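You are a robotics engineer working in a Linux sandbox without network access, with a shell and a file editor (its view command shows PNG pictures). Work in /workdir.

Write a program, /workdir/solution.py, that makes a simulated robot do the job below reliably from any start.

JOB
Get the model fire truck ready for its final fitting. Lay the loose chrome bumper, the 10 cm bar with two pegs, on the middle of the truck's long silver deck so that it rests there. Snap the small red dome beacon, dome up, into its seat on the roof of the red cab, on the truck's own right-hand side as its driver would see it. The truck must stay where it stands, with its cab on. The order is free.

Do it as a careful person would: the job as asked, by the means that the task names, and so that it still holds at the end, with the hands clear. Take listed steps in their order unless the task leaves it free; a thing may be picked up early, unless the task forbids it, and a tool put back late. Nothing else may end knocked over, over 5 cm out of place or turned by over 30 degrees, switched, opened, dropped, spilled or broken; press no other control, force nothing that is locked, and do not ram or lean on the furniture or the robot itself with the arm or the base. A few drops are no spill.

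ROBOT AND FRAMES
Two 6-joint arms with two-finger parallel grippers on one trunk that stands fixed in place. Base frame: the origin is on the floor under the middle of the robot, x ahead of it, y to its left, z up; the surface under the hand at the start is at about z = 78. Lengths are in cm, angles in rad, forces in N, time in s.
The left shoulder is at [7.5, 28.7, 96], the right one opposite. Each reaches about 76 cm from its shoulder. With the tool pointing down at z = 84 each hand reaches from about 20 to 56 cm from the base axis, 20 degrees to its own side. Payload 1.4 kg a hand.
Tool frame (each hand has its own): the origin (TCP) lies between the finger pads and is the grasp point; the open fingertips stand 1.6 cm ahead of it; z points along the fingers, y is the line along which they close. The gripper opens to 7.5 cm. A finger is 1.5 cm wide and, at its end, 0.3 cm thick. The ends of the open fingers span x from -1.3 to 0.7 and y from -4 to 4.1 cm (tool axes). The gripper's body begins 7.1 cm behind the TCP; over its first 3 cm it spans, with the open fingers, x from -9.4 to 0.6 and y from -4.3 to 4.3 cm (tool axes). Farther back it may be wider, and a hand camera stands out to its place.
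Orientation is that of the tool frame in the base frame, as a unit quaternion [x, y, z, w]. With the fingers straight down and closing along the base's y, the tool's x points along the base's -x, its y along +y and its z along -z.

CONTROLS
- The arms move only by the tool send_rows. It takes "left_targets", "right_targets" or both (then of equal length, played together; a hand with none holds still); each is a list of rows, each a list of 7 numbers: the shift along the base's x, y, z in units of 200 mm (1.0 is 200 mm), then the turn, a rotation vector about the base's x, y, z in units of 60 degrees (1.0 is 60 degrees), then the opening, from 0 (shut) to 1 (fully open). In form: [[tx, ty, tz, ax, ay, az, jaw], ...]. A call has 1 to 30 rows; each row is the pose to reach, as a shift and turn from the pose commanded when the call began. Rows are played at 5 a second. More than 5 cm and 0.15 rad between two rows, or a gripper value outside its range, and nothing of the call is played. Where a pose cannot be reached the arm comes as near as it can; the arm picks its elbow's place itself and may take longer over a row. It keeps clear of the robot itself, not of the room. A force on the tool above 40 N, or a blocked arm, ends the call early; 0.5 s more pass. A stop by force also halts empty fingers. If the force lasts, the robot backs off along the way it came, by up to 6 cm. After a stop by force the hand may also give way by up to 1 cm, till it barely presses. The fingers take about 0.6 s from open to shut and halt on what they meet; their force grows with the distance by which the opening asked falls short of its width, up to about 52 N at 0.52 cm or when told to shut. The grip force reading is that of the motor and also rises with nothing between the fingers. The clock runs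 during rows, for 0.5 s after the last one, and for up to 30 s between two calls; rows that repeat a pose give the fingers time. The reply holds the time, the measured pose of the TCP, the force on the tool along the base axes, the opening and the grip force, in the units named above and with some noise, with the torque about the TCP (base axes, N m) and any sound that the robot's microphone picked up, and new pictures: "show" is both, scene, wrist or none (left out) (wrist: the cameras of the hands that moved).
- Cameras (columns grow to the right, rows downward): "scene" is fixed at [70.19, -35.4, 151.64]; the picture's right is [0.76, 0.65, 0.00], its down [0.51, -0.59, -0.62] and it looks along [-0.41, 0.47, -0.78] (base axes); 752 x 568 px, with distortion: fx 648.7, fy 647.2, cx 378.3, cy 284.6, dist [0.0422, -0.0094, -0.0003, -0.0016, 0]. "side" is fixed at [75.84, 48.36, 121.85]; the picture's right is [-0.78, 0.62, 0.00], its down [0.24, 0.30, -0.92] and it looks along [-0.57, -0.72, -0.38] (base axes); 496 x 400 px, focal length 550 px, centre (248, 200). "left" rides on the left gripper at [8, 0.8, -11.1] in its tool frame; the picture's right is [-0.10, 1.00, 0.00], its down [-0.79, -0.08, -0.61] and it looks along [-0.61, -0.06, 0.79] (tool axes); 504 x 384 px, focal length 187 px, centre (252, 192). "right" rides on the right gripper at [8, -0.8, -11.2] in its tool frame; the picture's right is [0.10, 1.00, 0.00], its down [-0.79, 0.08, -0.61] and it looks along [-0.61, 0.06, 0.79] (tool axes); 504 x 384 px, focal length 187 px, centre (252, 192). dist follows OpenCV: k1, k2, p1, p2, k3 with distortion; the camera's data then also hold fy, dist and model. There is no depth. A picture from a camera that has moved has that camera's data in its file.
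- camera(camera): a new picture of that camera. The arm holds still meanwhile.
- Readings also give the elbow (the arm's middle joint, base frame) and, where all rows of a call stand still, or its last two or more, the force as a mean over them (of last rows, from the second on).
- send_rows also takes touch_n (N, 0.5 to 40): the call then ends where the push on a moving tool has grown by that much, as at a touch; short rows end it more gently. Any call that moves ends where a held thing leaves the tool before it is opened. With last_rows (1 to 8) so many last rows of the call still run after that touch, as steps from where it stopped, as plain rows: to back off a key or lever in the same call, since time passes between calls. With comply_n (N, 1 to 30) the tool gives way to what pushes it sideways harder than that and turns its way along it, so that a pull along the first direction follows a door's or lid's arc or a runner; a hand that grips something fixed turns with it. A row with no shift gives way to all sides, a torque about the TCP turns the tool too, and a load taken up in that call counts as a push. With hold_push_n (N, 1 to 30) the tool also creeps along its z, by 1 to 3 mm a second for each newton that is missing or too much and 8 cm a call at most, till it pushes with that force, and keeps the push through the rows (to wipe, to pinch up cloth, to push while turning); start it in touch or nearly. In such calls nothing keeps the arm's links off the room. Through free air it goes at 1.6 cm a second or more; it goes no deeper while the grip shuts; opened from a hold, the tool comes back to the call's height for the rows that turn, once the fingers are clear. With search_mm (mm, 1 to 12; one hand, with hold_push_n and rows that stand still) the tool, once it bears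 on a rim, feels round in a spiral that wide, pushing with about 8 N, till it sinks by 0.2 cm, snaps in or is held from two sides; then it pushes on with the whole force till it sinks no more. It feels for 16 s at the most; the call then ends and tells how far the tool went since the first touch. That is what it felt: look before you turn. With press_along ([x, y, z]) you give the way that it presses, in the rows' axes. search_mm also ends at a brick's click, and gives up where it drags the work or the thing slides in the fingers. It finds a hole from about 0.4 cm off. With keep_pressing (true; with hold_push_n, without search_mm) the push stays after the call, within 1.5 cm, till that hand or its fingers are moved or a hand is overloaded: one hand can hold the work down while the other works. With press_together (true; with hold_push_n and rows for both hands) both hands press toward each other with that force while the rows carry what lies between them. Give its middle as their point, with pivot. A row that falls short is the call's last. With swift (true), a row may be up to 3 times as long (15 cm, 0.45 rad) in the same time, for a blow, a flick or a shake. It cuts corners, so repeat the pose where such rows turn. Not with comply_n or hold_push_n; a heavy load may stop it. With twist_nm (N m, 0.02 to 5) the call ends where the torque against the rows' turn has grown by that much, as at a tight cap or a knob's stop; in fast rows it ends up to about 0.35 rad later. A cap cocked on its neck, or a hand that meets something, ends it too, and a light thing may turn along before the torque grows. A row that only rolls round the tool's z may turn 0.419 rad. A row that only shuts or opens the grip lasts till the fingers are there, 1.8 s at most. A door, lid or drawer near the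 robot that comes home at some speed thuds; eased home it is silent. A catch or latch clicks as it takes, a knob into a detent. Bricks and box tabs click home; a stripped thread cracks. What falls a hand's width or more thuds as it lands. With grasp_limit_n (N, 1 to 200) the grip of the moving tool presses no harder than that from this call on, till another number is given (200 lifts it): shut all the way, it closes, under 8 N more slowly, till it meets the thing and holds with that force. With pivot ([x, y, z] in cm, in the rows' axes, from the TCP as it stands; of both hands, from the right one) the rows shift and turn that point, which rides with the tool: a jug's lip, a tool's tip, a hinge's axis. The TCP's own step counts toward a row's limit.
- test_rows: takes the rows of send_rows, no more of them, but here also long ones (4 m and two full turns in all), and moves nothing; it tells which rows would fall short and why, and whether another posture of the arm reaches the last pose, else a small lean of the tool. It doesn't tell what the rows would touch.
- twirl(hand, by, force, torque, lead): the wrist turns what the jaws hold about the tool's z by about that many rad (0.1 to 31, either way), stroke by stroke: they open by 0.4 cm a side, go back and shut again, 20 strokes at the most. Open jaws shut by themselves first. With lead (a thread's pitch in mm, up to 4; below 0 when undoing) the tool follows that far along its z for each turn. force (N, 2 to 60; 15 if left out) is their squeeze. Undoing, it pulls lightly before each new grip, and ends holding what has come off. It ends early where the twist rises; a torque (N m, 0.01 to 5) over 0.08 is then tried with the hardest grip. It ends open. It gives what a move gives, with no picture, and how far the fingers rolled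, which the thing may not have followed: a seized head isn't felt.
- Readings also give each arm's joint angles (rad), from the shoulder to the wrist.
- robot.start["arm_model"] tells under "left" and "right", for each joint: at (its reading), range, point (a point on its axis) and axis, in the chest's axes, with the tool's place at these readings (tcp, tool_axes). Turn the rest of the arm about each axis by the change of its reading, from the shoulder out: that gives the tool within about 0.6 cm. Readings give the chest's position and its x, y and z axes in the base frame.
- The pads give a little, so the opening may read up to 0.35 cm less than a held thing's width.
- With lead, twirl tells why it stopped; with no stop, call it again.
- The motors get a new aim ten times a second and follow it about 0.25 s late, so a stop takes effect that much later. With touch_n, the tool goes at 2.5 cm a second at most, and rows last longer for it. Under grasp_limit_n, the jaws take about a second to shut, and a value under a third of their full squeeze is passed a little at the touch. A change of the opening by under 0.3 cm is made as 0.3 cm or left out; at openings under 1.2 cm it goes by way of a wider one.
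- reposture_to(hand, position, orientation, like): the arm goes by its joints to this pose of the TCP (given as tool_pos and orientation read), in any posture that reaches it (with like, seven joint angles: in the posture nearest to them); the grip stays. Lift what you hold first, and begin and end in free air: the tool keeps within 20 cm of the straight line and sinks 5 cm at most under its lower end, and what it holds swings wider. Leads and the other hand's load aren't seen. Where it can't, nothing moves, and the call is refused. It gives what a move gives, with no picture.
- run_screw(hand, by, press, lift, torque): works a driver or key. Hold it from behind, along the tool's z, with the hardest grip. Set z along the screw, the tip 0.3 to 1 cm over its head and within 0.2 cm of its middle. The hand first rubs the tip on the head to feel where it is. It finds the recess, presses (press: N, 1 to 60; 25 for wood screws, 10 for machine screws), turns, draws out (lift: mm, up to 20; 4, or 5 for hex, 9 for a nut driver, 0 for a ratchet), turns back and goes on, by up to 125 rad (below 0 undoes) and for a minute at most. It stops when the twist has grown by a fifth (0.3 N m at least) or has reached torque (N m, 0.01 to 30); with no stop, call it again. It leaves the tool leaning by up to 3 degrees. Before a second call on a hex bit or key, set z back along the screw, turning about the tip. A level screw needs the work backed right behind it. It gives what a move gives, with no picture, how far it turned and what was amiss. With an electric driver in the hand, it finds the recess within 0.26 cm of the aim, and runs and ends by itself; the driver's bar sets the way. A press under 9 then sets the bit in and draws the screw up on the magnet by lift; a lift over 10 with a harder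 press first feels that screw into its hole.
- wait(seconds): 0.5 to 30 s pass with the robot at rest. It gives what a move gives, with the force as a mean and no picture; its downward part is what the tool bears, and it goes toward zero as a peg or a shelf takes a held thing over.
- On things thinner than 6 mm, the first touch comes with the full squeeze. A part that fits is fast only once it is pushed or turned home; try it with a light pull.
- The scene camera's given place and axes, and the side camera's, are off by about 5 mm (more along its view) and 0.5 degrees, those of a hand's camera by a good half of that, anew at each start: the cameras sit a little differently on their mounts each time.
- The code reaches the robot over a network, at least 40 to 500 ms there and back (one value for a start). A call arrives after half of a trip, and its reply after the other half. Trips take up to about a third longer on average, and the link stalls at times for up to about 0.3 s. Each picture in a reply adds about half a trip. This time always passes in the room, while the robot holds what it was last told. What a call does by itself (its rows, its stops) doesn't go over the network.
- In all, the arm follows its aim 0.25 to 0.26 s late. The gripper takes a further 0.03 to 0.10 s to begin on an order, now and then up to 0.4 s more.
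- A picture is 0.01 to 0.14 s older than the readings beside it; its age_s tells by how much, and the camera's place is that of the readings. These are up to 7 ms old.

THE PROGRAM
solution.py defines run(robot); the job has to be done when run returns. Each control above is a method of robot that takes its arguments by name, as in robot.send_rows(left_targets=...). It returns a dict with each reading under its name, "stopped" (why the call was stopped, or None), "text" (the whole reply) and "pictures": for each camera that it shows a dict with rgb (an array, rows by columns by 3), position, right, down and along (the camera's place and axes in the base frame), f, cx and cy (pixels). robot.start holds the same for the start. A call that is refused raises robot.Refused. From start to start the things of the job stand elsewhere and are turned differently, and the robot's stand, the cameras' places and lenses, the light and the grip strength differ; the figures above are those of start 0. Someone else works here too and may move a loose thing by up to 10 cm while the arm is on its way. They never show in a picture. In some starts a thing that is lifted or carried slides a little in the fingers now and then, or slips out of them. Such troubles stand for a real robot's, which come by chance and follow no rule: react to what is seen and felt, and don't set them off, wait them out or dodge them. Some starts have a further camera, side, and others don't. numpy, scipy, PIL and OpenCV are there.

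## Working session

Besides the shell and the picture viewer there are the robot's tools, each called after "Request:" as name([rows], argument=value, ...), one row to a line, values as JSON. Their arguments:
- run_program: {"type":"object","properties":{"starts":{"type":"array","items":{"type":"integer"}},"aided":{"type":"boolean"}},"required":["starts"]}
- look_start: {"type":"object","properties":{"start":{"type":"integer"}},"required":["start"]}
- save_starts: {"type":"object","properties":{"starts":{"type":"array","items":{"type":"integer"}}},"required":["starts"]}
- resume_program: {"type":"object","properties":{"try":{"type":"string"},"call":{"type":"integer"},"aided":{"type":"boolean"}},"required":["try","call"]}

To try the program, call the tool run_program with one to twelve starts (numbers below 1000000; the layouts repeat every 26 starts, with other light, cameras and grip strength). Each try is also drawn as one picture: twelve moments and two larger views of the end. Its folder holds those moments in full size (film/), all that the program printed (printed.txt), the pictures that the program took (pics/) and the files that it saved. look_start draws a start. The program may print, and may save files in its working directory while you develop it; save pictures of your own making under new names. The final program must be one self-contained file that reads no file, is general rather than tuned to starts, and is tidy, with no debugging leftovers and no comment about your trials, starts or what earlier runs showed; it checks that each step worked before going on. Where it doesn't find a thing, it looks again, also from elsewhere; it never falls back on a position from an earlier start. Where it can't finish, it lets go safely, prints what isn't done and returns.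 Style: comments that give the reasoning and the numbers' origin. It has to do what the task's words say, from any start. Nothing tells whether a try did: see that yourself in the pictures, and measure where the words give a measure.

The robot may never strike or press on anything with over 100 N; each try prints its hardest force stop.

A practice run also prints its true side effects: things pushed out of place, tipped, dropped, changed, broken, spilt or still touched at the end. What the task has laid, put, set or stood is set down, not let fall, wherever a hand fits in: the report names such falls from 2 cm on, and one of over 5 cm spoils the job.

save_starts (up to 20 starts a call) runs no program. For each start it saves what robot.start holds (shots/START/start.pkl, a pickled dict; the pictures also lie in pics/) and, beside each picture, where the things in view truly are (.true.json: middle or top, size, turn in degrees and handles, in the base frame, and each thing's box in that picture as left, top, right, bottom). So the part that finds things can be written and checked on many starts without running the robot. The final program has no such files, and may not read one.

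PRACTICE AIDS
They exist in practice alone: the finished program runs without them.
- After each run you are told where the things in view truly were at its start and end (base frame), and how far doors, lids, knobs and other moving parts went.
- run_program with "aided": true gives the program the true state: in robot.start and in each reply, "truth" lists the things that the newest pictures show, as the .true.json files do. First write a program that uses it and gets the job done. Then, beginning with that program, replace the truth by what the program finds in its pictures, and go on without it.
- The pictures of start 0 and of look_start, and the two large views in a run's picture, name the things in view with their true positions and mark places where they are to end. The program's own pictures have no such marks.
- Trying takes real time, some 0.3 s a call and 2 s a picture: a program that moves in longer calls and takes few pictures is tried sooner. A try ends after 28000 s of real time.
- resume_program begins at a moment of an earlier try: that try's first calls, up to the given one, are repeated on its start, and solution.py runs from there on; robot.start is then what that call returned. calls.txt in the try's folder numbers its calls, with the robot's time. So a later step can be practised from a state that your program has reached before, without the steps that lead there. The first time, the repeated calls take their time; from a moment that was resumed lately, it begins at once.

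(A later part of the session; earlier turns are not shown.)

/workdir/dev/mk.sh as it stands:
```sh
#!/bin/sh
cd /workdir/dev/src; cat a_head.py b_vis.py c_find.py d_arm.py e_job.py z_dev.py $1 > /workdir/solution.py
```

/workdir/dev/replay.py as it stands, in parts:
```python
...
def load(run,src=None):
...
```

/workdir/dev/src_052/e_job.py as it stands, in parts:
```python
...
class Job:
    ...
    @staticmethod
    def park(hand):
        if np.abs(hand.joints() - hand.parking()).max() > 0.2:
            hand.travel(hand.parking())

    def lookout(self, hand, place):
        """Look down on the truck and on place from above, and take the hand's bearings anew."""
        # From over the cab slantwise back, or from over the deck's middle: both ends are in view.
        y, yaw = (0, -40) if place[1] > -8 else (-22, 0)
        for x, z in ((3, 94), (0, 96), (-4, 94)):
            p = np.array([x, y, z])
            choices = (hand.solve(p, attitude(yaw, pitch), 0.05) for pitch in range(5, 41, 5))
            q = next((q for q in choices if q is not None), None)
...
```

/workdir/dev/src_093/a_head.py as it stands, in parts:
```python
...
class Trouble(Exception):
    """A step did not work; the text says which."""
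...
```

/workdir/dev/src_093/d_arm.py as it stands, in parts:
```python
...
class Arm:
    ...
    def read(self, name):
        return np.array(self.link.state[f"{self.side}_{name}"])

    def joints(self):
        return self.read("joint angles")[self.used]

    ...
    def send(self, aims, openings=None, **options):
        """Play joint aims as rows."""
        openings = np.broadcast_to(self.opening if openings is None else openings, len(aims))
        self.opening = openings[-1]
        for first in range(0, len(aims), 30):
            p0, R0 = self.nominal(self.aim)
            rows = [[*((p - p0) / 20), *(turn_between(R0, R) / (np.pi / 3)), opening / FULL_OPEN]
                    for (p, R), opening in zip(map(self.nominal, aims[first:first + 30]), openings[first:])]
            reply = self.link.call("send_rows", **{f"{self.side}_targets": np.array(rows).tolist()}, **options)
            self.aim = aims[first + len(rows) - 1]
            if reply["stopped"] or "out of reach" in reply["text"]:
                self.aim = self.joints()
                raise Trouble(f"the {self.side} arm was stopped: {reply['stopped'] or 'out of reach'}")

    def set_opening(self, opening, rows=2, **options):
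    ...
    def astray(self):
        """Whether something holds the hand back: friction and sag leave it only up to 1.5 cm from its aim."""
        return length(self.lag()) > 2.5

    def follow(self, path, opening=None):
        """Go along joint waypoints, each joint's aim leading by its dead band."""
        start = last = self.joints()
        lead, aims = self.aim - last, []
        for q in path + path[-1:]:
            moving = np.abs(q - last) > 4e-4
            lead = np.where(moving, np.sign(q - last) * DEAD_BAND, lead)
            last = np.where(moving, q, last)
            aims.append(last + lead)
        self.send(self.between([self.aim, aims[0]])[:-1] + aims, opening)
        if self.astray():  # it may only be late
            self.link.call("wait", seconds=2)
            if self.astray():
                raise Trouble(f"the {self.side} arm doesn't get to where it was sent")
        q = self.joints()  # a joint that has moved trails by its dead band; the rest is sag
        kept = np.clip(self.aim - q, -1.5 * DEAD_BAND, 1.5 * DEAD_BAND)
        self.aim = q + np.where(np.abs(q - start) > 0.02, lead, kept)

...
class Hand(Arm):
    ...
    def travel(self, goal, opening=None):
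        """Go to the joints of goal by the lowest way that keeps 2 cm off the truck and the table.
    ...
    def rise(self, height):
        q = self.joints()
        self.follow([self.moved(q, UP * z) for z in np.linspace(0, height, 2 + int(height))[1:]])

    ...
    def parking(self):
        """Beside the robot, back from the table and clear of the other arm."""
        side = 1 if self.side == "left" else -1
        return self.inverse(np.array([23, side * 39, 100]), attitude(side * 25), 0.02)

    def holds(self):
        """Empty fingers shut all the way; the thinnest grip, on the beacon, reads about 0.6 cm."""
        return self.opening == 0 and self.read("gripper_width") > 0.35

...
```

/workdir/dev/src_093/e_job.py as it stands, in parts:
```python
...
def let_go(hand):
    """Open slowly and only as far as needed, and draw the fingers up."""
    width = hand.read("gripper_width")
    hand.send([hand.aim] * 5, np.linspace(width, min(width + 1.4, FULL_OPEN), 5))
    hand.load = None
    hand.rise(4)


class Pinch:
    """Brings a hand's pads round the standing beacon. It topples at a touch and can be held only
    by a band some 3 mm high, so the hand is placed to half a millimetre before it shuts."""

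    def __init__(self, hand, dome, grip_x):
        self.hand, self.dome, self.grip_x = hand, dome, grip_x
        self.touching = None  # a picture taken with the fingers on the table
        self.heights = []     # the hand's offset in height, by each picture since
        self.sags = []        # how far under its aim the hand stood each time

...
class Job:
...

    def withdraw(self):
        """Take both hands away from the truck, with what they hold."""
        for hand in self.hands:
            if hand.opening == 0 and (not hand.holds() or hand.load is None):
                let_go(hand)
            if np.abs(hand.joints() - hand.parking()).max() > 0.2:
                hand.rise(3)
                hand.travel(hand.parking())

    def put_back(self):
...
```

Request:
resume_program(try="093_start1022", call=71, aided=true)

```text
start 1022: the program ran to its end; ended at 111 s after 7 calls; force stops 0; side effects: truck is still touched; picture: runs/096_start1022/film.png
truly, at the start (base frame, cm): chrome bumper middle [57.3, -5.2, 79.2], turned -8.0 degrees; truck deck top [45.2, -8.8, 83.8], turned -90.0 degrees; truck cab middle [45.0, 9.8, 83.8], turned -90.0 degrees; front left wheel middle [40.8, 7.5, 80.1], turned to -0.0 degrees (shut 0.0, open 360.0); boom rest middle [45.0, 2.3, 85.1], turned -90.0 degrees; front right wheel middle [49.2, 7.5, 80.1], turned to -0.0 degrees (shut 0.0, open 360.0); rear left wheel middle [41.5, -20.4, 80.1], turned to -0.0 degrees (shut 0.0, open 360.0); model fire truck middle [44.9, -7.9, 82.1], turned -90.0 degrees; rear right wheel middle [48.4, -20.4, 80.1], turned to -0.0 degrees (shut 0.0, open 360.0); roof beacon middle [57.0, 7.0, 78.6], turned -90.0 degrees; wax tin middle [65.5, -48.0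, 78.7], turned -90.0 degrees
truly, at the end (base frame, cm): chrome bumper middle [57.3, -5.2, 79.2], turned -8.0 degrees; truck deck top [45.2, -9.0, 83.8], turned -90.0 degrees; truck cab middle [44.8, 9.5, 83.8], turned -89.0 degrees; roof beacon middle [47.4, 9.9, 87.7], turned -69.0 degrees; rear right wheel middle [48.5, -20.6, 80.1], turned to 5.5 degrees (shut 0.0, open 360.0); rear left wheel middle [41.6, -20.6, 80.1], turned to 5.4 degrees (shut 0.0, open 360.0); boom rest middle [45.0, 2.1, 85.1], turned -90.0 degrees; front right wheel middle [49.2, 7.3, 80.1], turned to 5.5 degrees (shut 0.0, open 360.0); front left wheel middle [40.8, 7.3, 80.1], turned to 5.6 degrees (shut 0.0, open 360.0); model fire truck middle [44.9, -8.1, 82.1], turned -90.0 degrees; wax tin middle [65.5, -48.0, 78.7], turned -90.0 degrees
truly, parts that move: front left wheel turns from 0 (shut) to 360 (open) degrees: -0 at the start, -0 to 5.7 on the way, 5.6 at the end; front right wheel turns from 0 (shut) to 360 (open) degrees: -0 at the start, -0 to 5.7 on the way, 5.5 at the end; rear left wheel turns from 0 (shut) to 360 (open) degrees: -0 at the start, -0 to 5.6 on the way, 5.4 at the end; rear right wheel turns from 0 (shut) to 360 (open) degrees: -0 at the start, -0 to 5.7 on the way, 5.5 at the end; magnifier head turns from -15 (shut) to 60 (open) degrees: -0 at the start, -0 to -0 on the way, -0 at the end
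time_s: 103.6 | tool_pos: [46.97, 9.47, 90.14] | orientation: [0.241, 0.93, -0.08, 0.265] | wrist_force: [0.0, -0.1, 4.6] | gripper_width: 0.55 | grasp_force: 52.3 | joint angles: [0.45, 0.417, 0.0, 1.689, 0.478, 1.52, -0.042]
time_s: 104.6 | tool_pos: [46.96, 9.47, 90.14] | orientation: [0.241, 0.93, -0.08, 0.265] | wrist_force: [0.2, 0.7, 5.2] | gripper_width: 0.55 | grasp_force: 52.6 | joint angles: [0.45, 0.417, 0.0, 1.689, 0.478, 1.52, -0.042]
time_s: 106.0 | tool_pos: [47.09, 9.37, 90.28] | orientation: [0.241, 0.929, -0.081, 0.268] | wrist_force: [0.3, -0.4, 0.2] | gripper_width: 1.95 | grasp_force: 0.0 | joint angles: [0.45, 0.415, 0.0, 1.688, 0.473, 1.518, -0.042] | left hand out of reach, approached as far as the arm can: row 1 (row 1: the arm can't take that pose from this posture; short by 0.0 cm and 0.07 rad)
time_s: 107.0 | tool_pos: [47.09, 9.37, 90.27] | orientation: [0.241, 0.929, -0.081, 0.268] | wrist_force: [-0.1, -0.6, 0.5] | gripper_width: 1.95 | grasp_force: 0.1 | joint angles: [0.45, 0.415, 0.0, 1.688, 0.473, 1.518, -0.042]
time_s: 107.9 | tool_pos: [46.49, 9.69, 89.98] | orientation: [0.24, 0.925, -0.084, 0.281] | wrist_force: [3.9, -2.4, 1.7] | gripper_width: 1.95 | grasp_force: 0.0 | joint angles: [0.45, 0.374, 0.0, 1.768, 0.405, 1.518, -0.042]
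time_s: 108.9 | tool_pos: [46.03, 9.93, 90.06] | orientation: [0.24, 0.928, -0.082, 0.271] | wrist_force: [0.1, -0.5, -0.8] | gripper_width: 1.95 | grasp_force: 0.0 | joint angles: [0.45, 0.37, 0.0, 1.763, 0.436, 1.518, -0.042]
time_s: 109.9 | tool_pos: [45.45, 10.28, 90.5] | orientation: [0.241, 0.933, -0.079, 0.256] | wrist_force: [-0.5, -0.9, -2.2] | gripper_width: 1.95 | grasp_force: 0.1 | joint angles: [0.449, 0.363, 0.0, 1.742, 0.496, 1.518, -0.042]
time_s: 110.8 | tool_pos: [45.47, 10.28, 91.65] | orientation: [0.241, 0.932, -0.079, 0.258] | wrist_force: [-0.9, -0.8, -2.5] | gripper_width: 1.95 | grasp_force: 0.0 | joint angles: [0.447, 0.349, 0.0, 1.714, 0.534, 1.518, -0.042]
```

```bash
cd /workdir/runs; grep -h "out of reach" */printed.txt | grep -v "^Setback\|^lay_\|^seat_" | sed 's/.*\(left\|right\) hand/hand/' | cut -c1-260 | sort | uniq -c | sort -rn | head -20; python3 - <<'E'
import glob,pickle,re,collections
c=collections.Counter()
for f in sorted(glob.glob('/workdir/runs/0[4-9]*/log.pkl'))[::1]:
    try: log=pickle.load(open(f,'rb'))
    except Exception as e: continue
    for n,(ctl,st) in enumerate(log):
        for l in st.get('text','').split('\n'):
            if 'reach' in l or 'short' in l: print(f[14:27],n+1,l[:300])
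        if st.get('stopped'): c[str(st['stopped'])[:80]]+=1
print(c)
E
```

```text
      3 hand out of reach, approached as far as the arm can: row 1 (row 1: the arm can't take that pose from this posture; short by 0.0 cm and 0.07 rad)
      2 NOT DONE lay_bumper the bumper is out of reach
      1 <run_path>.Trouble: the left arm was stopped: out of reach
      1     raise Trouble(f"the {self.side} arm was stopped: {reply['stopped'] or 'out of reach'}")
Counter({'stopped in row 5 (right hand): the force on the tool passed its limit at 40 N (t': 3, 'stopped in row 11 (left hand): the held thing left the tool; the commanded pose ': 2, 'stopped in row 3 (left hand): it sank and bears again, or is held from two sides': 1, 'stopped in row 5 (left hand): the held thing left the tool; the commanded pose i': 1, 'stopped in row 5 (left hand): the force on the tool passed its limit at 40 N (th': 1, 'stopped in row 7 (left hand): the held thing left the tool; the commanded pose i': 1, 'stopped in row 1 (left hand): the held thing left the tool; the commanded pose i': 1})
```

```bash
cd /workdir/dev; cat > sub.py <<'E'
def sub(p,pairs):
    p='/workdir/dev/src/'+p; s=open(p).read()
    for a,b in pairs:
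        assert s.count(a)==1,(p,a,s.count(a))
        s=s.replace(a,b)
    open(p,'w').write(s)
E
python3 - <<'E'
from sub import sub
sub('d_arm.py',[('''            if reply["stopped"] or "out of reach" in reply["text"]:
                self.aim = self.joints()
                raise Trouble(f"the {self.side} arm was stopped: {reply['stopped'] or 'out of reach'}")
''','''            if reply["stopped"]:
                self.aim = self.joints()  # after a stop, rows count from where the hand is
                raise Trouble(f"the {self.side} arm was stopped: {reply['stopped']}")
            # A strained wrist alone is reported as falling short too, but by no distance.
            if any(float(cm) > 1 for cm in re.findall(r"short by (\\d+\\.?\\d*) cm", reply["text"])):
                raise Trouble(f"the {self.side} hand can't reach far enough")
'''),
('''            if self.astray():
                raise Trouble(''','''            if self.astray():
                self.aim = self.joints()
                raise Trouble('''),
])
sub('e_job.py',[('''    def withdraw(self):
        """Take both hands away from the truck, with what they hold."""
        for hand in self.hands:
            if hand.opening == 0 and (not hand.holds() or hand.load is None):
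                let_go(hand)
            if np.abs(hand.joints() - hand.parking()).max() > 0.2:
                hand.rise(3)
                hand.travel(hand.parking())
''','''    def withdraw(self):
        """Take both hands away from the truck; the one that steadies it goes last, but in any case."""
        try:
            park(self.front)
        finally:
            park(self.rear)
'''),
('''class Pinch:
''','''def park(hand):
    """Take the hand back beside the robot, with what it holds."""
    if hand.opening == 0 and (not hand.holds() or hand.load is None):
        let_go(hand)
    if np.abs(hand.joints() - hand.parking()).max() > 0.2:
        hand.rise(3)
        hand.travel(hand.parking())


class Pinch:
''')])
E
./mk.sh
```

```text
(no output)
```

Request:
run_program(starts=[1022,174,175,176,177,178,179,180,181,182,183,199], aided=true)

```text
start 1022: the program ran to its end; ended at 299 s after 208 calls; force stops 0; side effects: none; picture: runs/097_start1022/film.png
truly, at the start (base frame, cm): chrome bumper middle [57.3, -5.2, 79.2], turned -8.0 degrees; truck deck top [45.2, -8.8, 83.8], turned -90.0 degrees; truck cab middle [45.0, 9.8, 83.8], turned -90.0 degrees; front left wheel middle [40.8, 7.5, 80.1], turned to -0.0 degrees (shut 0.0, open 360.0); boom rest middle [45.0, 2.3, 85.1], turned -90.0 degrees; front right wheel middle [49.2, 7.5, 80.1], turned to -0.0 degrees (shut 0.0, open 360.0); rear left wheel middle [41.5, -20.4, 80.1], turned to -0.0 degrees (shut 0.0, open 360.0); model fire truck middle [44.9, -7.9, 82.1], turned -90.0 degrees; rear right wheel middle [48.4, -20.4, 80.1], turned to -0.0 degrees (shut 0.0, open 360.0); roof beacon middle [57.0, 7.0, 78.6], turned -90.0 degrees; wax tin middle [65.5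, -48.0, 78.7], turned -90.0 degrees
truly, at the end (base frame, cm): chrome bumper middle [45.8, -9.4, 85.0], turned 0.0 degrees; truck deck top [45.2, -9.0, 83.8], turned -90.0 degrees; truck cab middle [45.1, 9.5, 83.8], turned -90.0 degrees; rear left wheel middle [41.6, -20.6, 80.1], turned to 5.6 degrees (shut 0.0, open 360.0); rear right wheel middle [48.5, -20.6, 80.1], turned to 5.6 degrees (shut 0.0, open 360.0); roof beacon middle [47.7, 9.9, 87.7], turned -68.0 degrees; front left wheel middle [40.8, 7.3, 80.1], turned to 5.6 degrees (shut 0.0, open 360.0); model fire truck middle [44.9, -8.1, 82.1], turned -90.0 degrees; boom rest middle [45.0, 2.1, 85.1], turned -90.0 degrees; front right wheel middle [49.2, 7.3, 80.1], turned to 5.6 degrees (shut 0.0, open 360.0)
truly, parts that move: front left wheel turns from 0 (shut) to 360 (open) degrees: -0 at the start, -0 to 5.6 on the way, 5.6 at the end; front right wheel turns from 0 (shut) to 360 (open) degrees: -0 at the start, -0 to 5.6 on the way, 5.6 at the end; rear left wheel turns from 0 (shut) to 360 (open) degrees: -0 at the start, -0 to 5.6 on the way, 5.6 at the end; rear right wheel turns from 0 (shut) to 360 (open) degrees: -0 at the start, -0 to 5.6 on the way, 5.6 at the end; magnifier head turns from -15 (shut) to 60 (open) degrees: -0 at the start, -0 to -0 on the way, -0 at the end
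   #161 heard: snap

start 174: the program ran to its end; ended at 357 s after 301 calls; force stops 0; side effects: none; picture: runs/097_start174/film.png
truly, at the start (base frame, cm): chrome bumper middle [52.4, -20.5, 79.4], turned 152.0 degrees; truck deck top [40.2, -8.8, 83.8], turned -90.0 degrees; truck cab middle [40.0, 9.8, 83.8], turned -90.0 degrees; front left wheel middle [35.8, 7.5, 80.1], turned to -0.0 degrees (shut 0.0, open 360.0); boom rest middle [40.0, 2.3, 85.1], turned -90.0 degrees; front right wheel middle [44.2, 7.5, 80.1], turned to -0.0 degrees (shut 0.0, open 360.0); model fire truck middle [39.9, -7.9, 82.1], turned -90.0 degrees; roof beacon middle [52.0, 7.0, 78.6], turned -90.0 degrees; rear left wheel middle [36.5, -20.4, 80.1], turned to -0.0 degrees (shut 0.0, open 360.0); rear right wheel middle [43.4, -20.4, 80.1], turned to -0.0 degrees (shut 0.0, open 360.0); wax tin middle [60.5, -48.0, 78.7], turned -90.0 degrees; dusting brush middle [55.7, -68.4, 78.5], turned -89.0 degrees; cement brush middle [59.5, -66.1, 78.3], turned -92.0 degrees
truly, at the end (base frame, cm): chrome bumper middle [40.5, -8.8, 85.0], turned 179.0 degrees; truck deck top [40.2, -9.4, 83.8], turned -90.0 degrees; truck cab middle [39.8, 9.3, 83.8], turned -89.0 degrees; rear left wheel middle [36.5, -21.0, 80.1], turned to 16.9 degrees (shut 0.0, open 360.0); rear right wheel middle [43.4, -21.0, 80.1], turned to 17.0 degrees (shut 0.0, open 360.0); roof beacon middle [42.4, 9.7, 87.7], turned -72.0 degrees; model fire truck middle [39.9, -8.6, 82.1], turned -90.0 degrees; wax tin middle [60.5, -48.0, 78.7], turned -90.0 degrees; front right wheel middle [44.2, 6.9, 80.1], turned to 16.7 degrees (shut 0.0, open 360.0); boom rest middle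 [40.0, 1.7, 85.1], turned -90.0 degrees
truly, parts that move: front left wheel turns from 0 (shut) to 360 (open) degrees: -0 at the start, -0 to 5.8 on the way, 5.6 at the end; front right wheel turns from 0 (shut) to 360 (open) degrees: -0 at the start, -0 to 18 on the way, 16.7 at the end; rear left wheel turns from 0 (shut) to 360 (open) degrees: -0 at the start, -0 to 16.9 on the way, 16.9 at the end; rear right wheel turns from 0 (shut) to 360 (open) degrees: -0 at the start, -0 to 18.3 on the way, 17 at the end; clothes peg leg turns from 0 (shut) to 14 (open) degrees: -0 at the start, -0 to -0 on the way, -0 at the end; magnifier head turns from -15 (shut) to 60 (open) degrees: -0 at the start, -0 to -0 on the way, -0 at the end; boom extension slides from 0 (shut) to 150 (open) mm: 0 at the start, 0 to 0 on the way, 0 at the end; boom turns from 0 (shut) to 45 (open) degrees: 0 at the start, 0 to 0 on the way, 0 at the end
   #257 heard: snap

start 175: the program ran to its end; ended at 251 s after 149 calls; force stops 0; side effects: none; picture: runs/097_start175/film.png
truly, at the start (base frame, cm): chrome bumper middle [51.6, -29.4, 79.2], turned -173.0 degrees; truck deck top [40.2, -13.8, 83.8], turned -90.0 degrees; truck cab middle [40.0, 4.8, 83.8], turned -90.0 degrees; front left wheel middle [35.8, 2.5, 80.1], turned to -0.0 degrees (shut 0.0, open 360.0); boom rest middle [40.0, -2.7, 85.1], turned -90.0 degrees; front right wheel middle [44.2, 2.5, 80.1], turned to -0.0 degrees (shut 0.0, open 360.0); model fire truck middle [39.9, -12.9, 82.1], turned -90.0 degrees; rear left wheel middle [36.5, -25.4, 80.1], turned to -0.0 degrees (shut 0.0, open 360.0); roof beacon middle [52.0, 2.0, 78.6], turned -90.0 degrees; rear right wheel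 middle [43.4, -25.4, 80.1], turned to -0.0 degrees (shut 0.0, open 360.0); wax tin middle [60.5, -53.0, 78.7], turned -90.0 degrees
truly, at the end (base frame, cm): chrome bumper middle [40.5, -13.8, 85.0], turned 1.0 degrees; truck deck top [40.2, -14.0, 83.8], turned -90.0 degrees; truck cab middle [39.8, 4.6, 83.8], turned -89.0 degrees; rear left wheel middle [36.6, -25.6, 80.1], turned to 5.6 degrees (shut 0.0, open 360.0); rear right wheel middle [43.5, -25.6, 80.1], turned to 5.6 degrees (shut 0.0, open 360.0); model fire truck middle [39.9, -13.1, 82.1], turned -90.0 degrees; roof beacon middle [42.4, 5.1, 87.7], turned -72.0 degrees; boom rest middle [40.0, -2.9, 85.1], turned -90.0 degrees; front left wheel middle [35.8, 2.3, 80.1], turned to 5.6 degrees (shut 0.0, open 360.0)
truly, parts that move: front left wheel turns from 0 (shut) to 360 (open) degrees: -0 at the start, -0 to 5.6 on the way, 5.6 at the end; front right wheel turns from 0 (shut) to 360 (open) degrees: -0 at the start, -0 to 5.6 on the way, 5.6 at the end; rear left wheel turns from 0 (shut) to 360 (open) degrees: -0 at the start, -0 to 5.6 on the way, 5.6 at the end; rear right wheel turns from 0 (shut) to 360 (open) degrees: -0 at the start, -0 to 5.6 on the way, 5.6 at the end; clothes peg leg turns from 0 (shut) to 14 (open) degrees: -0 at the start, -0 to -0 on the way, -0 at the end; magnifier head turns from -15 (shut) to 60 (open) degrees: -0 at the start, -0 to -0 on the way, -0 at the end; boom turns from 0 (shut) to 45 (open) degrees: 0 at the start, 0 to 0 on the way, 0 at the end
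   #105 heard: snap
Setback: the bumper has been moved

start 176: the program ran to its end; ended at 211 s after 99 calls; force stops 0; side effects: none; picture: runs/097_start176/film.png
truly, at the start (base frame, cm): chrome bumper middle [56.6, -19.3, 79.4], turned 124.0 degrees; truck deck top [45.2, -3.8, 83.8], turned -90.0 degrees; truck cab middle [45.0, 14.8, 83.8], turned -90.0 degrees; front left wheel middle [40.8, 12.5, 80.1], turned to -0.0 degrees (shut 0.0, open 360.0); boom rest middle [45.0, 7.4, 85.1], turned -90.0 degrees; front right wheel middle [49.2, 12.5, 80.1], turned to -0.0 degrees (shut 0.0, open 360.0); model fire truck middle [44.9, -2.9, 82.1], turned -90.0 degrees; roof beacon middle [57.0, 12.0, 78.6], turned -90.0 degrees; rear left wheel middle [41.5, -15.4, 80.1], turned to -0.0 degrees (shut 0.0, open 360.0); rear right wheel middle [48.4, -15.4, 80.1], turned to -0.0 degrees (shut 0.0, open 360.0); wax tin middle [65.5, -43.0, 78.7], turned -90.0 degrees
truly, at the end (base frame, cm): chrome bumper middle [45.5, -4.3, 85.0], turned -178.0 degrees; truck deck top [45.2, -4.0, 83.8], turned -90.0 degrees; truck cab middle [44.9, 14.5, 83.8], turned -89.0 degrees; rear left wheel middle [41.6, -15.6, 80.1], turned to 5.6 degrees (shut 0.0, open 360.0); roof beacon middle [47.5, 15.0, 87.7], turned -66.0 degrees; front left wheel middle [40.8, 12.3, 80.1], turned to 5.6 degrees (shut 0.0, open 360.0); rear right wheel middle [48.5, -15.6, 80.1], turned to 5.6 degrees (shut 0.0, open 360.0); boom rest middle [45.0, 7.2, 85.1], turned -90.0 degrees; front right wheel middle [49.2, 12.3, 80.1], turned to 5.6 degrees (shut 0.0, open 360.0)
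truly, parts that move: front left wheel turns from 0 (shut) to 360 (open) degrees: -0 at the start, -0 to 5.8 on the way, 5.6 at the end; front right wheel turns from 0 (shut) to 360 (open) degrees: -0 at the start, -0 to 5.8 on the way, 5.6 at the end; rear left wheel turns from 0 (shut) to 360 (open) degrees: -0 at the start, -0 to 5.8 on the way, 5.6 at the end; rear right wheel turns from 0 (shut) to 360 (open) degrees: -0 at the start, -0 to 5.8 on the way, 5.6 at the end; boom turns from 0 (shut) to 45 (open) degrees: 0 at the start, 0 to 0 on the way, 0 at the end
   #61 heard: snap

start 177: the program ran to its end; ended at 275 s after 133 calls; force stops 0; side effects: none; picture: runs/097_start177/film.png
truly, at the start (base frame, cm): chrome bumper middle [58.5, -15.2, 79.3], turned 5.0 degrees; truck deck top [45.2, -3.8, 83.8], turned -90.0 degrees; truck cab middle [45.0, 14.8, 83.8], turned -90.0 degrees; front left wheel middle [40.8, 12.5, 80.1], turned to -0.0 degrees (shut 0.0, open 360.0); boom rest middle [45.0, 7.3, 85.1], turned -90.0 degrees; front right wheel middle [49.2, 12.5, 80.1], turned to -0.0 degrees (shut 0.0, open 360.0); model fire truck middle [44.9, -2.9, 82.1], turned -90.0 degrees; rear left wheel middle [41.5, -15.4, 80.1], turned to -0.0 degrees (shut 0.0, open 360.0); roof beacon middle [57.0, 12.0, 78.6], turned -90.0 degrees; rear right wheel middle [48.4, -15.4, 80.1], turned to -0.0 degrees (shut 0.0, open 360.0); wax tin middle [65.5, -43.0, 78.7], turned -90.0 degrees
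truly, at the end (base frame, cm): chrome bumper middle [45.0, -3.9, 85.0], turned 0.0 degrees; truck deck top [45.2, -4.0, 83.8], turned -90.0 degrees; truck cab middle [45.0, 14.6, 83.8], turned -90.0 degrees; rear left wheel middle [41.6, -15.6, 80.1], turned to 5.8 degrees (shut 0.0, open 360.0); roof beacon middle [47.6, 15.0, 87.7], turned -65.0 degrees; front left wheel middle [40.8, 12.3, 80.1], turned to 5.6 degrees (shut 0.0, open 360.0); rear right wheel middle [48.5, -15.6, 80.1], turned to 5.8 degrees (shut 0.0, open 360.0); boom rest middle [45.0, 7.1, 85.1], turned -90.0 degrees; front right wheel middle [49.2, 12.3, 80.1], turned to 5.6 degrees (shut 0.0, open 360.0)
truly, parts that move: front left wheel turns from 0 (shut) to 360 (open) degrees: -0 at the start, -0 to 5.6 on the way, 5.6 at the end; front right wheel turns from 0 (shut) to 360 (open) degrees: -0 at the start, -0 to 5.6 on the way, 5.6 at the end; rear left wheel turns from 0 (shut) to 360 (open) degrees: -0 at the start, -0 to 5.8 on the way, 5.8 at the end; rear right wheel turns from 0 (shut) to 360 (open) degrees: -0 at the start, -0 to 5.8 on the way, 5.8 at the end
   #77 heard: snap
Setback: the bumper is not in the fingers

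start 178: the program ran to its end; ended at 260 s after 121 calls; force stops 0; side effects: none; picture: runs/097_start178/film.png
truly, at the start (base frame, cm): chrome bumper middle [56.7, -16.0, 79.4], turned -63.0 degrees; truck deck top [45.2, -8.8, 83.8], turned -90.0 degrees; truck cab middle [45.0, 9.8, 83.8], turned -90.0 degrees; front left wheel middle [40.8, 7.5, 80.1], turned to -0.0 degrees (shut 0.0, open 360.0); boom rest middle [45.0, 2.3, 85.1], turned -90.0 degrees; front right wheel middle [49.2, 7.5, 80.1], turned to -0.0 degrees (shut 0.0, open 360.0); model fire truck middle [44.9, -7.9, 82.1], turned -90.0 degrees; roof beacon middle [57.0, 7.0, 78.6], turned -90.0 degrees; rear left wheel middle [41.5, -20.4, 80.1], turned to -0.0 degrees (shut 0.0, open 360.0); rear right wheel middle [48.4, -20.4, 80.1], turned to -0.0 degrees (shut 0.0, open 360.0); wax tin middle [65.5, -48.0, 78.7], turned -90.0 degrees
truly, at the end (base frame, cm): chrome bumper middle [45.3, -9.1, 85.0], turned 2.0 degrees; truck deck top [45.2, -9.0, 83.8], turned -90.0 degrees; truck cab middle [45.0, 9.6, 83.8], turned -90.0 degrees; rear left wheel middle [41.5, -20.6, 80.1], turned to 5.6 degrees (shut 0.0, open 360.0); rear right wheel middle [48.4, -20.6, 80.1], turned to 5.6 degrees (shut 0.0, open 360.0); roof beacon middle [47.6, 10.0, 87.7], turned -71.0 degrees; front left wheel middle [40.8, 7.3, 80.1], turned to 5.5 degrees (shut 0.0, open 360.0); model fire truck middle [44.9, -8.1, 82.1], turned -90.0 degrees
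truly, parts that move: front left wheel turns from 0 (shut) to 360 (open) degrees: -0 at the start, -0 to 5.7 on the way, 5.5 at the end; front right wheel turns from 0 (shut) to 360 (open) degrees: -0 at the start, -0 to 5.8 on the way, 5.8 at the end; rear left wheel turns from 0 (shut) to 360 (open) degrees: -0 at the start, -0 to 5.6 on the way, 5.6 at the end; rear right wheel turns from 0 (shut) to 360 (open) degrees: -0 at the start, -0 to 5.6 on the way, 5.6 at the end; magnifier head turns from -15 (shut) to 60 (open) degrees: -0 at the start, -0 to -0 on the way, -0 at the end; boom turns from 0 (shut) to 45 (open) degrees: 0 at the start, 0 to 0 on the way, 0 at the end
   #84 heard: snap

start 179: the program ran to its end; ended at 210 s after 112 calls; force stops 0; side effects: none; picture: runs/097_start179/film.png
truly, at the start (base frame, cm): chrome bumper middle [57.4, -19.8, 79.2], turned 20.0 degrees; truck deck top [45.2, -3.8, 83.8], turned -90.0 degrees; truck cab middle [45.0, 14.8, 83.8], turned -90.0 degrees; front left wheel middle [40.8, 12.5, 80.1], turned to -0.0 degrees (shut 0.0, open 360.0); boom rest middle [45.0, 7.3, 85.1], turned -90.0 degrees; front right wheel middle [49.2, 12.5, 80.1], turned to -0.0 degrees (shut 0.0, open 360.0); model fire truck middle [44.9, -2.9, 82.1], turned -90.0 degrees; roof beacon middle [57.0, 12.0, 78.6], turned -90.0 degrees; rear left wheel middle [41.5, -15.4, 80.1], turned to -0.0 degrees (shut 0.0, open 360.0); rear right wheel middle [48.4, -15.4, 80.1], turned to -0.0 degrees (shut 0.0, open 360.0); wax tin middle [65.5, -43.0, 78.7], turned -90.0 degrees
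truly, at the end (base frame, cm): chrome bumper middle [57.6, -19.7, 79.2], turned 20.0 degrees; truck deck top [45.2, -3.6, 83.8], turned -90.0 degrees; truck cab middle [44.9, 15.0, 83.8], turned -89.0 degrees; roof beacon middle [47.5, 15.4, 87.7], turned -67.0 degrees; rear left wheel middle [41.6, -15.2, 80.1], turned to -5.6 degrees (shut 0.0, open 360.0); front left wheel middle [40.8, 12.7, 80.1], turned to -5.4 degrees (shut 0.0, open 360.0); rear right wheel middle [48.5, -15.2, 80.1], turned to -5.7 degrees (shut 0.0, open 360.0); boom rest middle [45.0, 7.5, 85.1], turned -90.0 degrees; front right wheel middle [49.2, 12.7, 80.1], turned to -5.5 degrees (shut 0.0, open 360.0)
truly, parts that move: front left wheel turns from 0 (shut) to 360 (open) degrees: -0 at the start, -5.4 to 0.3 on the way, -5.4 at the end; front right wheel turns from 0 (shut) to 360 (open) degrees: -0 at the start, -5.5 to 0.3 on the way, -5.5 at the end; rear left wheel turns from 0 (shut) to 360 (open) degrees: -0 at the start, -5.6 to 0.3 on the way, -5.6 at the end; rear right wheel turns from 0 (shut) to 360 (open) degrees: -0 at the start, -5.7 to 0.3 on the way, -5.7 at the end; boom turns from 0 (shut) to 45 (open) degrees: 0 at the start, 0 to 0 on the way, 0 at the end
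   #78 heard: snap
Setback: the right hand can't reach far enough
Setback: the right hand can't reach far enough
Setback: the right hand can't reach far enough
Setback: the right hand can't reach far enough
Setback: the right hand can't reach far enough
Setback: the right hand can't reach far enough
Not done: the bumper is not in the deck's middle

start 180: the program ran to its end; ended at 198 s after 107 calls; force stops 0; side effects: none; picture: runs/097_start180/film.png
truly, at the start (base frame, cm): chrome bumper middle [53.1, -16.5, 79.3], turned -5.0 degrees; truck deck top [40.2, -3.8, 83.8], turned -90.0 degrees; truck cab middle [40.0, 14.8, 83.8], turned -90.0 degrees; boom rest middle [40.0, 7.3, 85.1], turned -90.0 degrees; front left wheel middle [35.8, 12.5, 80.1], turned to -0.0 degrees (shut 0.0, open 360.0); front right wheel middle [44.2, 12.5, 80.1], turned to -0.0 degrees (shut 0.0, open 360.0); model fire truck middle [39.9, -2.9, 82.1], turned -90.0 degrees; roof beacon middle [52.0, 12.0, 78.6], turned -90.0 degrees; rear left wheel middle [36.5, -15.4, 80.1], turned to -0.0 degrees (shut 0.0, open 360.0); rear right wheel middle [43.4, -15.4, 80.1], turned to -0.0 degrees (shut 0.0, open 360.0); wax tin middle [60.5, -43.0, 78.7], turned -90.0 degrees; dusting brush middle [55.7, -63.4, 78.5], turned -89.0 degrees; wide paint brush middle [63.0, -61.2, 78.4], turned -86.0 degrees
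truly, at the end (base frame, cm): chrome bumper middle [40.4, -3.8, 85.0], turned -180.0 degrees; truck deck top [40.2, -4.0, 83.8], turned -90.0 degrees; truck cab middle [39.8, 14.7, 83.8], turned -89.0 degrees; rear left wheel middle [36.6, -15.6, 80.1], turned to 5.6 degrees (shut 0.0, open 360.0); roof beacon middle [42.4, 15.1, 87.7], turned -69.0 degrees; rear right wheel middle [43.5, -15.6, 80.1], turned to 5.6 degrees (shut 0.0, open 360.0); boom rest middle [40.0, 7.1, 85.1], turned -90.0 degrees; front right wheel middle [44.2, 12.3, 80.1], turned to 5.6 degrees (shut 0.0, open 360.0)
truly, parts that move: front left wheel turns from 0 (shut) to 360 (open) degrees: -0 at the start, -0 to 5.6 on the way, 5.6 at the end; front right wheel turns from 0 (shut) to 360 (open) degrees: -0 at the start, -0 to 5.6 on the way, 5.6 at the end; rear left wheel turns from 0 (shut) to 360 (open) degrees: -0 at the start, -0 to 5.6 on the way, 5.6 at the end; rear right wheel turns from 0 (shut) to 360 (open) degrees: -0 at the start, -0 to 5.7 on the way, 5.6 at the end; magnifier head turns from -15 (shut) to 60 (open) degrees: -0 at the start, -0 to -0 on the way, -0 at the end
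   #69 heard: snap

start 181: the program ran to its end; ended at 199 s after 119 calls; force stops 0; side effects: none; picture: runs/097_start181/film.png
truly, at the start (base frame, cm): chrome bumper middle [51.7, -18.1, 79.4], turned -110.0 degrees; truck deck top [40.2, -13.8, 83.8], turned -90.0 degrees; truck cab middle [40.0, 4.8, 83.8], turned -90.0 degrees; front left wheel middle [35.8, 2.5, 80.1], turned to -0.0 degrees (shut 0.0, open 360.0); boom rest middle [40.0, -2.7, 85.1], turned -90.0 degrees; front right wheel middle [44.2, 2.5, 80.1], turned to -0.0 degrees (shut 0.0, open 360.0); model fire truck middle [39.9, -12.9, 82.1], turned -90.0 degrees; rear left wheel middle [36.5, -25.4, 80.1], turned to -0.0 degrees (shut 0.0, open 360.0); roof beacon middle [52.0, 2.0, 78.6], turned -90.0 degrees; rear right wheel middle [43.4, -25.4, 80.1], turned to -0.0 degrees (shut 0.0, open 360.0); wax tin middle [60.5, -53.0, 78.7], turned -90.0 degrees
truly, at the end (base frame, cm): chrome bumper middle [40.5, -13.8, 85.0], turned 1.0 degrees; truck deck top [40.2, -14.0, 83.8], turned -90.0 degrees; truck cab middle [39.8, 4.6, 83.8], turned -89.0 degrees; rear left wheel middle [36.5, -25.6, 80.1], turned to 5.6 degrees (shut 0.0, open 360.0); rear right wheel middle [43.4, -25.6, 80.1], turned to 5.6 degrees (shut 0.0, open 360.0); model fire truck middle [39.9, -13.1, 82.1], turned -90.0 degrees; roof beacon middle [42.4, 5.1, 87.7], turned -71.0 degrees; boom rest middle [40.0, -2.9, 85.1], turned -90.0 degrees; front left wheel middle [35.8, 2.3, 80.1], turned to 5.6 degrees (shut 0.0, open 360.0); wax tin middle [60.5, -53.0, 78.7], turned -90.0 degrees
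truly, parts that move: front left wheel turns from 0 (shut) to 360 (open) degrees: -0 at the start, -0 to 6.3 on the way, 5.6 at the end; front right wheel turns from 0 (shut) to 360 (open) degrees: -0 at the start, -0 to 6.2 on the way, 5.6 at the end; rear left wheel turns from 0 (shut) to 360 (open) degrees: -0 at the start, -0 to 5.6 on the way, 5.6 at the end; rear right wheel turns from 0 (shut) to 360 (open) degrees: -0 at the start, -0 to 6.2 on the way, 5.6 at the end; clothes peg leg turns from 0 (shut) to 14 (open) degrees: -0 at the start, -0 to -0 on the way, -0 at the end; boom turns from 0 (shut) to 45 (open) degrees: 0 at the start, 0 to 0 on the way, 0 at the end
   #83 heard: snap

start 182: the program ran to its end; ended at 179 s after 115 calls; force stops 0; side effects: none; picture: runs/097_start182/film.png
truly, at the start (base frame, cm): chrome bumper middle [51.4, -10.1, 79.4], turned 105.0 degrees; truck deck top [40.2, -13.8, 83.8], turned -90.0 degrees; truck cab middle [40.0, 4.8, 83.8], turned -90.0 degrees; front left wheel middle [35.8, 2.5, 80.1], turned to -0.0 degrees (shut 0.0, open 360.0); boom rest middle [40.0, -2.7, 85.1], turned -90.0 degrees; front right wheel middle [44.2, 2.5, 80.1], turned to -0.0 degrees (shut 0.0, open 360.0); model fire truck middle [39.9, -12.9, 82.1], turned -90.0 degrees; rear left wheel middle [36.5, -25.4, 80.1], turned to -0.0 degrees (shut 0.0, open 360.0); roof beacon middle [52.0, 2.0, 78.6], turned -90.0 degrees; rear right wheel middle [43.4, -25.4, 80.1], turned to -0.0 degrees (shut 0.0, open 360.0); wax tin middle [60.5, -53.0, 78.7], turned -90.0 degrees
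truly, at the end (base frame, cm): chrome bumper middle [40.3, -14.3, 85.0], turned 180.0 degrees; truck deck top [40.2, -14.0, 83.8], turned -90.0 degrees; truck cab middle [40.2, 4.6, 83.8], turned -91.0 degrees; rear left wheel middle [36.5, -25.6, 80.1], turned to 5.6 degrees (shut 0.0, open 360.0); rear right wheel middle [43.4, -25.6, 80.1], turned to 5.6 degrees (shut 0.0, open 360.0); model fire truck middle [39.9, -13.1, 82.1], turned -90.0 degrees; roof beacon middle [42.8, 4.9, 87.7], turned -73.0 degrees; boom rest middle [40.0, -2.9, 85.1], turned -90.0 degrees; clothes peg leg middle [57.1, 54.0, 79.0], turned to -0.0 degrees (shut 0.0, open 14.0); clothes peg middle [57.0, 53.5, 78.4], turned -95.0 degrees; front left wheel middle [35.8, 2.3, 80.1], turned to 5.6 degrees (shut 0.0, open 360.0); wax tin middle [60.5, -53.0, 78.7], turned -90.0 degrees
truly, parts that move: front left wheel turns from 0 (shut) to 360 (open) degrees: -0 at the start, -0 to 8 on the way, 5.6 at the end; front right wheel turns from 0 (shut) to 360 (open) degrees: -0 at the start, -0 to 8 on the way, 5.6 at the end; rear left wheel turns from 0 (shut) to 360 (open) degrees: -0 at the start, -0 to 5.6 on the way, 5.6 at the end; rear right wheel turns from 0 (shut) to 360 (open) degrees: -0 at the start, -0 to 8 on the way, 5.6 at the end; clothes peg leg turns from 0 (shut) to 14 (open) degrees: -0 at the start, -0 to -0 on the way, -0 at the end; magnifier head turns from -15 (shut) to 60 (open) degrees: -0 at the start, -0 to -0 on the way, -0 at the end
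   #78 heard: snap

start 183: the program ran to its end; ended at 230 s after 119 calls; force stops 0; side effects: none; picture: runs/097_start183/film.png
truly, at the start (base frame, cm): chrome bumper middle [56.3, -9.4, 79.2], turned 9.0 degrees; truck deck top [45.2, -8.8, 83.8], turned -90.0 degrees; truck cab middle [45.0, 9.8, 83.8], turned -90.0 degrees; front left wheel middle [40.8, 7.5, 80.1], turned to -0.0 degrees (shut 0.0, open 360.0); boom rest middle [45.0, 2.3, 85.1], turned -90.0 degrees; rear left wheel middle [41.5, -20.4, 80.1], turned to -0.0 degrees (shut 0.0, open 360.0); model fire truck middle [44.9, -7.9, 82.1], turned -90.0 degrees; front right wheel middle [49.2, 7.5, 80.1], turned to -0.0 degrees (shut 0.0, open 360.0); rear right wheel middle [48.4, -20.4, 80.1], turned to -0.0 degrees (shut 0.0, open 360.0); roof beacon middle [57.0, 7.0, 78.6], turned -90.0 degrees
truly, at the end (base frame, cm): chrome bumper middle [45.3, -9.1, 85.0], turned -180.0 degrees; truck deck top [45.2, -9.2, 83.8], turned -90.0 degrees; truck cab middle [45.0, 9.5, 83.8], turned -90.0 degrees; rear left wheel middle [41.6, -20.8, 80.1], turned to 11.6 degrees (shut 0.0, open 360.0); rear right wheel middle [48.5, -20.8, 80.1], turned to 11.5 degrees (shut 0.0, open 360.0); roof beacon middle [47.6, 9.9, 87.7], turned -66.0 degrees; front left wheel middle [40.8, 7.1, 80.1], turned to 11.6 degrees (shut 0.0, open 360.0); model fire truck middle [44.9, -8.4, 82.1], turned -90.0 degrees; boom rest middle [45.0, 1.9, 85.1], turned -90.0 degrees
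truly, parts that move: front left wheel turns from 0 (shut) to 360 (open) degrees: -0 at the start, -0 to 11.6 on the way, 11.6 at the end; rear left wheel turns from 0 (shut) to 360 (open) degrees: -0 at the start, -0 to 11.6 on the way, 11.6 at the end; front right wheel turns from 0 (shut) to 360 (open) degrees: -0 at the start, -0 to 11.5 on the way, 11.5 at the end; rear right wheel turns from 0 (shut) to 360 (open) degrees: -0 at the start, -0 to 11.5 on the way, 11.5 at the end; magnifier head turns from -15 (shut) to 60 (open) degrees: -0 at the start, -0 to -0 on the way, -0 at the end
   #68 heard: snap
Setback: the bumper is not where it was

start 199: the program ran to its end; ended at 234 s after 136 calls; force stops 0; side effects: none; picture: runs/097_start199/film.png
truly, at the start (base frame, cm): chrome bumper middle [62.8, -12.3, 79.2], turned 173.0 degrees; truck deck top [50.2, -3.8, 83.8], turned -90.0 degrees; truck cab middle [50.0, 14.8, 83.8], turned -90.0 degrees; front left wheel middle [45.8, 12.5, 80.1], turned to -0.0 degrees (shut 0.0, open 360.0); boom rest middle [50.0, 7.3, 85.1], turned -90.0 degrees; model fire truck middle [49.9, -2.9, 82.1], turned -90.0 degrees; front right wheel middle [54.2, 12.5, 80.1], turned to -0.0 degrees (shut 0.0, open 360.0); rear left wheel middle [46.5, -15.4, 80.1], turned to -0.0 degrees (shut 0.0, open 360.0); roof beacon middle [62.0, 12.0, 78.6], turned -90.0 degrees; rear right wheel middle [53.4, -15.4, 80.1], turned to -0.0 degrees (shut 0.0, open 360.0)
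truly, at the end (base frame, cm): chrome bumper middle [50.3, -3.6, 85.0], turned 179.0 degrees; truck deck top [50.2, -3.6, 83.8], turned -90.0 degrees; truck cab middle [49.9, 15.1, 83.8], turned -88.0 degrees; roof beacon middle [52.4, 15.5, 87.7], turned -70.0 degrees; rear left wheel middle [46.6, -15.2, 80.1], turned to -5.6 degrees (shut 0.0, open 360.0); front left wheel middle [45.8, 12.7, 80.1], turned to -5.5 degrees (shut 0.0, open 360.0); boom rest middle [50.0, 7.6, 85.1], turned -90.0 degrees; rear right wheel middle [53.5, -15.2, 80.1], turned to -5.6 degrees (shut 0.0, open 360.0); front right wheel middle [54.2, 12.7, 80.1], turned to -5.6 degrees (shut 0.0, open 360.0)
truly, parts that move: front left wheel turns from 0 (shut) to 360 (open) degrees: -0 at the start, -8.9 to -0 on the way, -5.5 at the end; front right wheel turns from 0 (shut) to 360 (open) degrees: -0 at the start, -9 to -0 on the way, -5.6 at the end; rear left wheel turns from 0 (shut) to 360 (open) degrees: -0 at the start, -5.6 to -0 on the way, -5.6 at the end; rear right wheel turns from 0 (shut) to 360 (open) degrees: -0 at the start, -9 to -0 on the way, -5.6 at the end
   #94 heard: snap
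```

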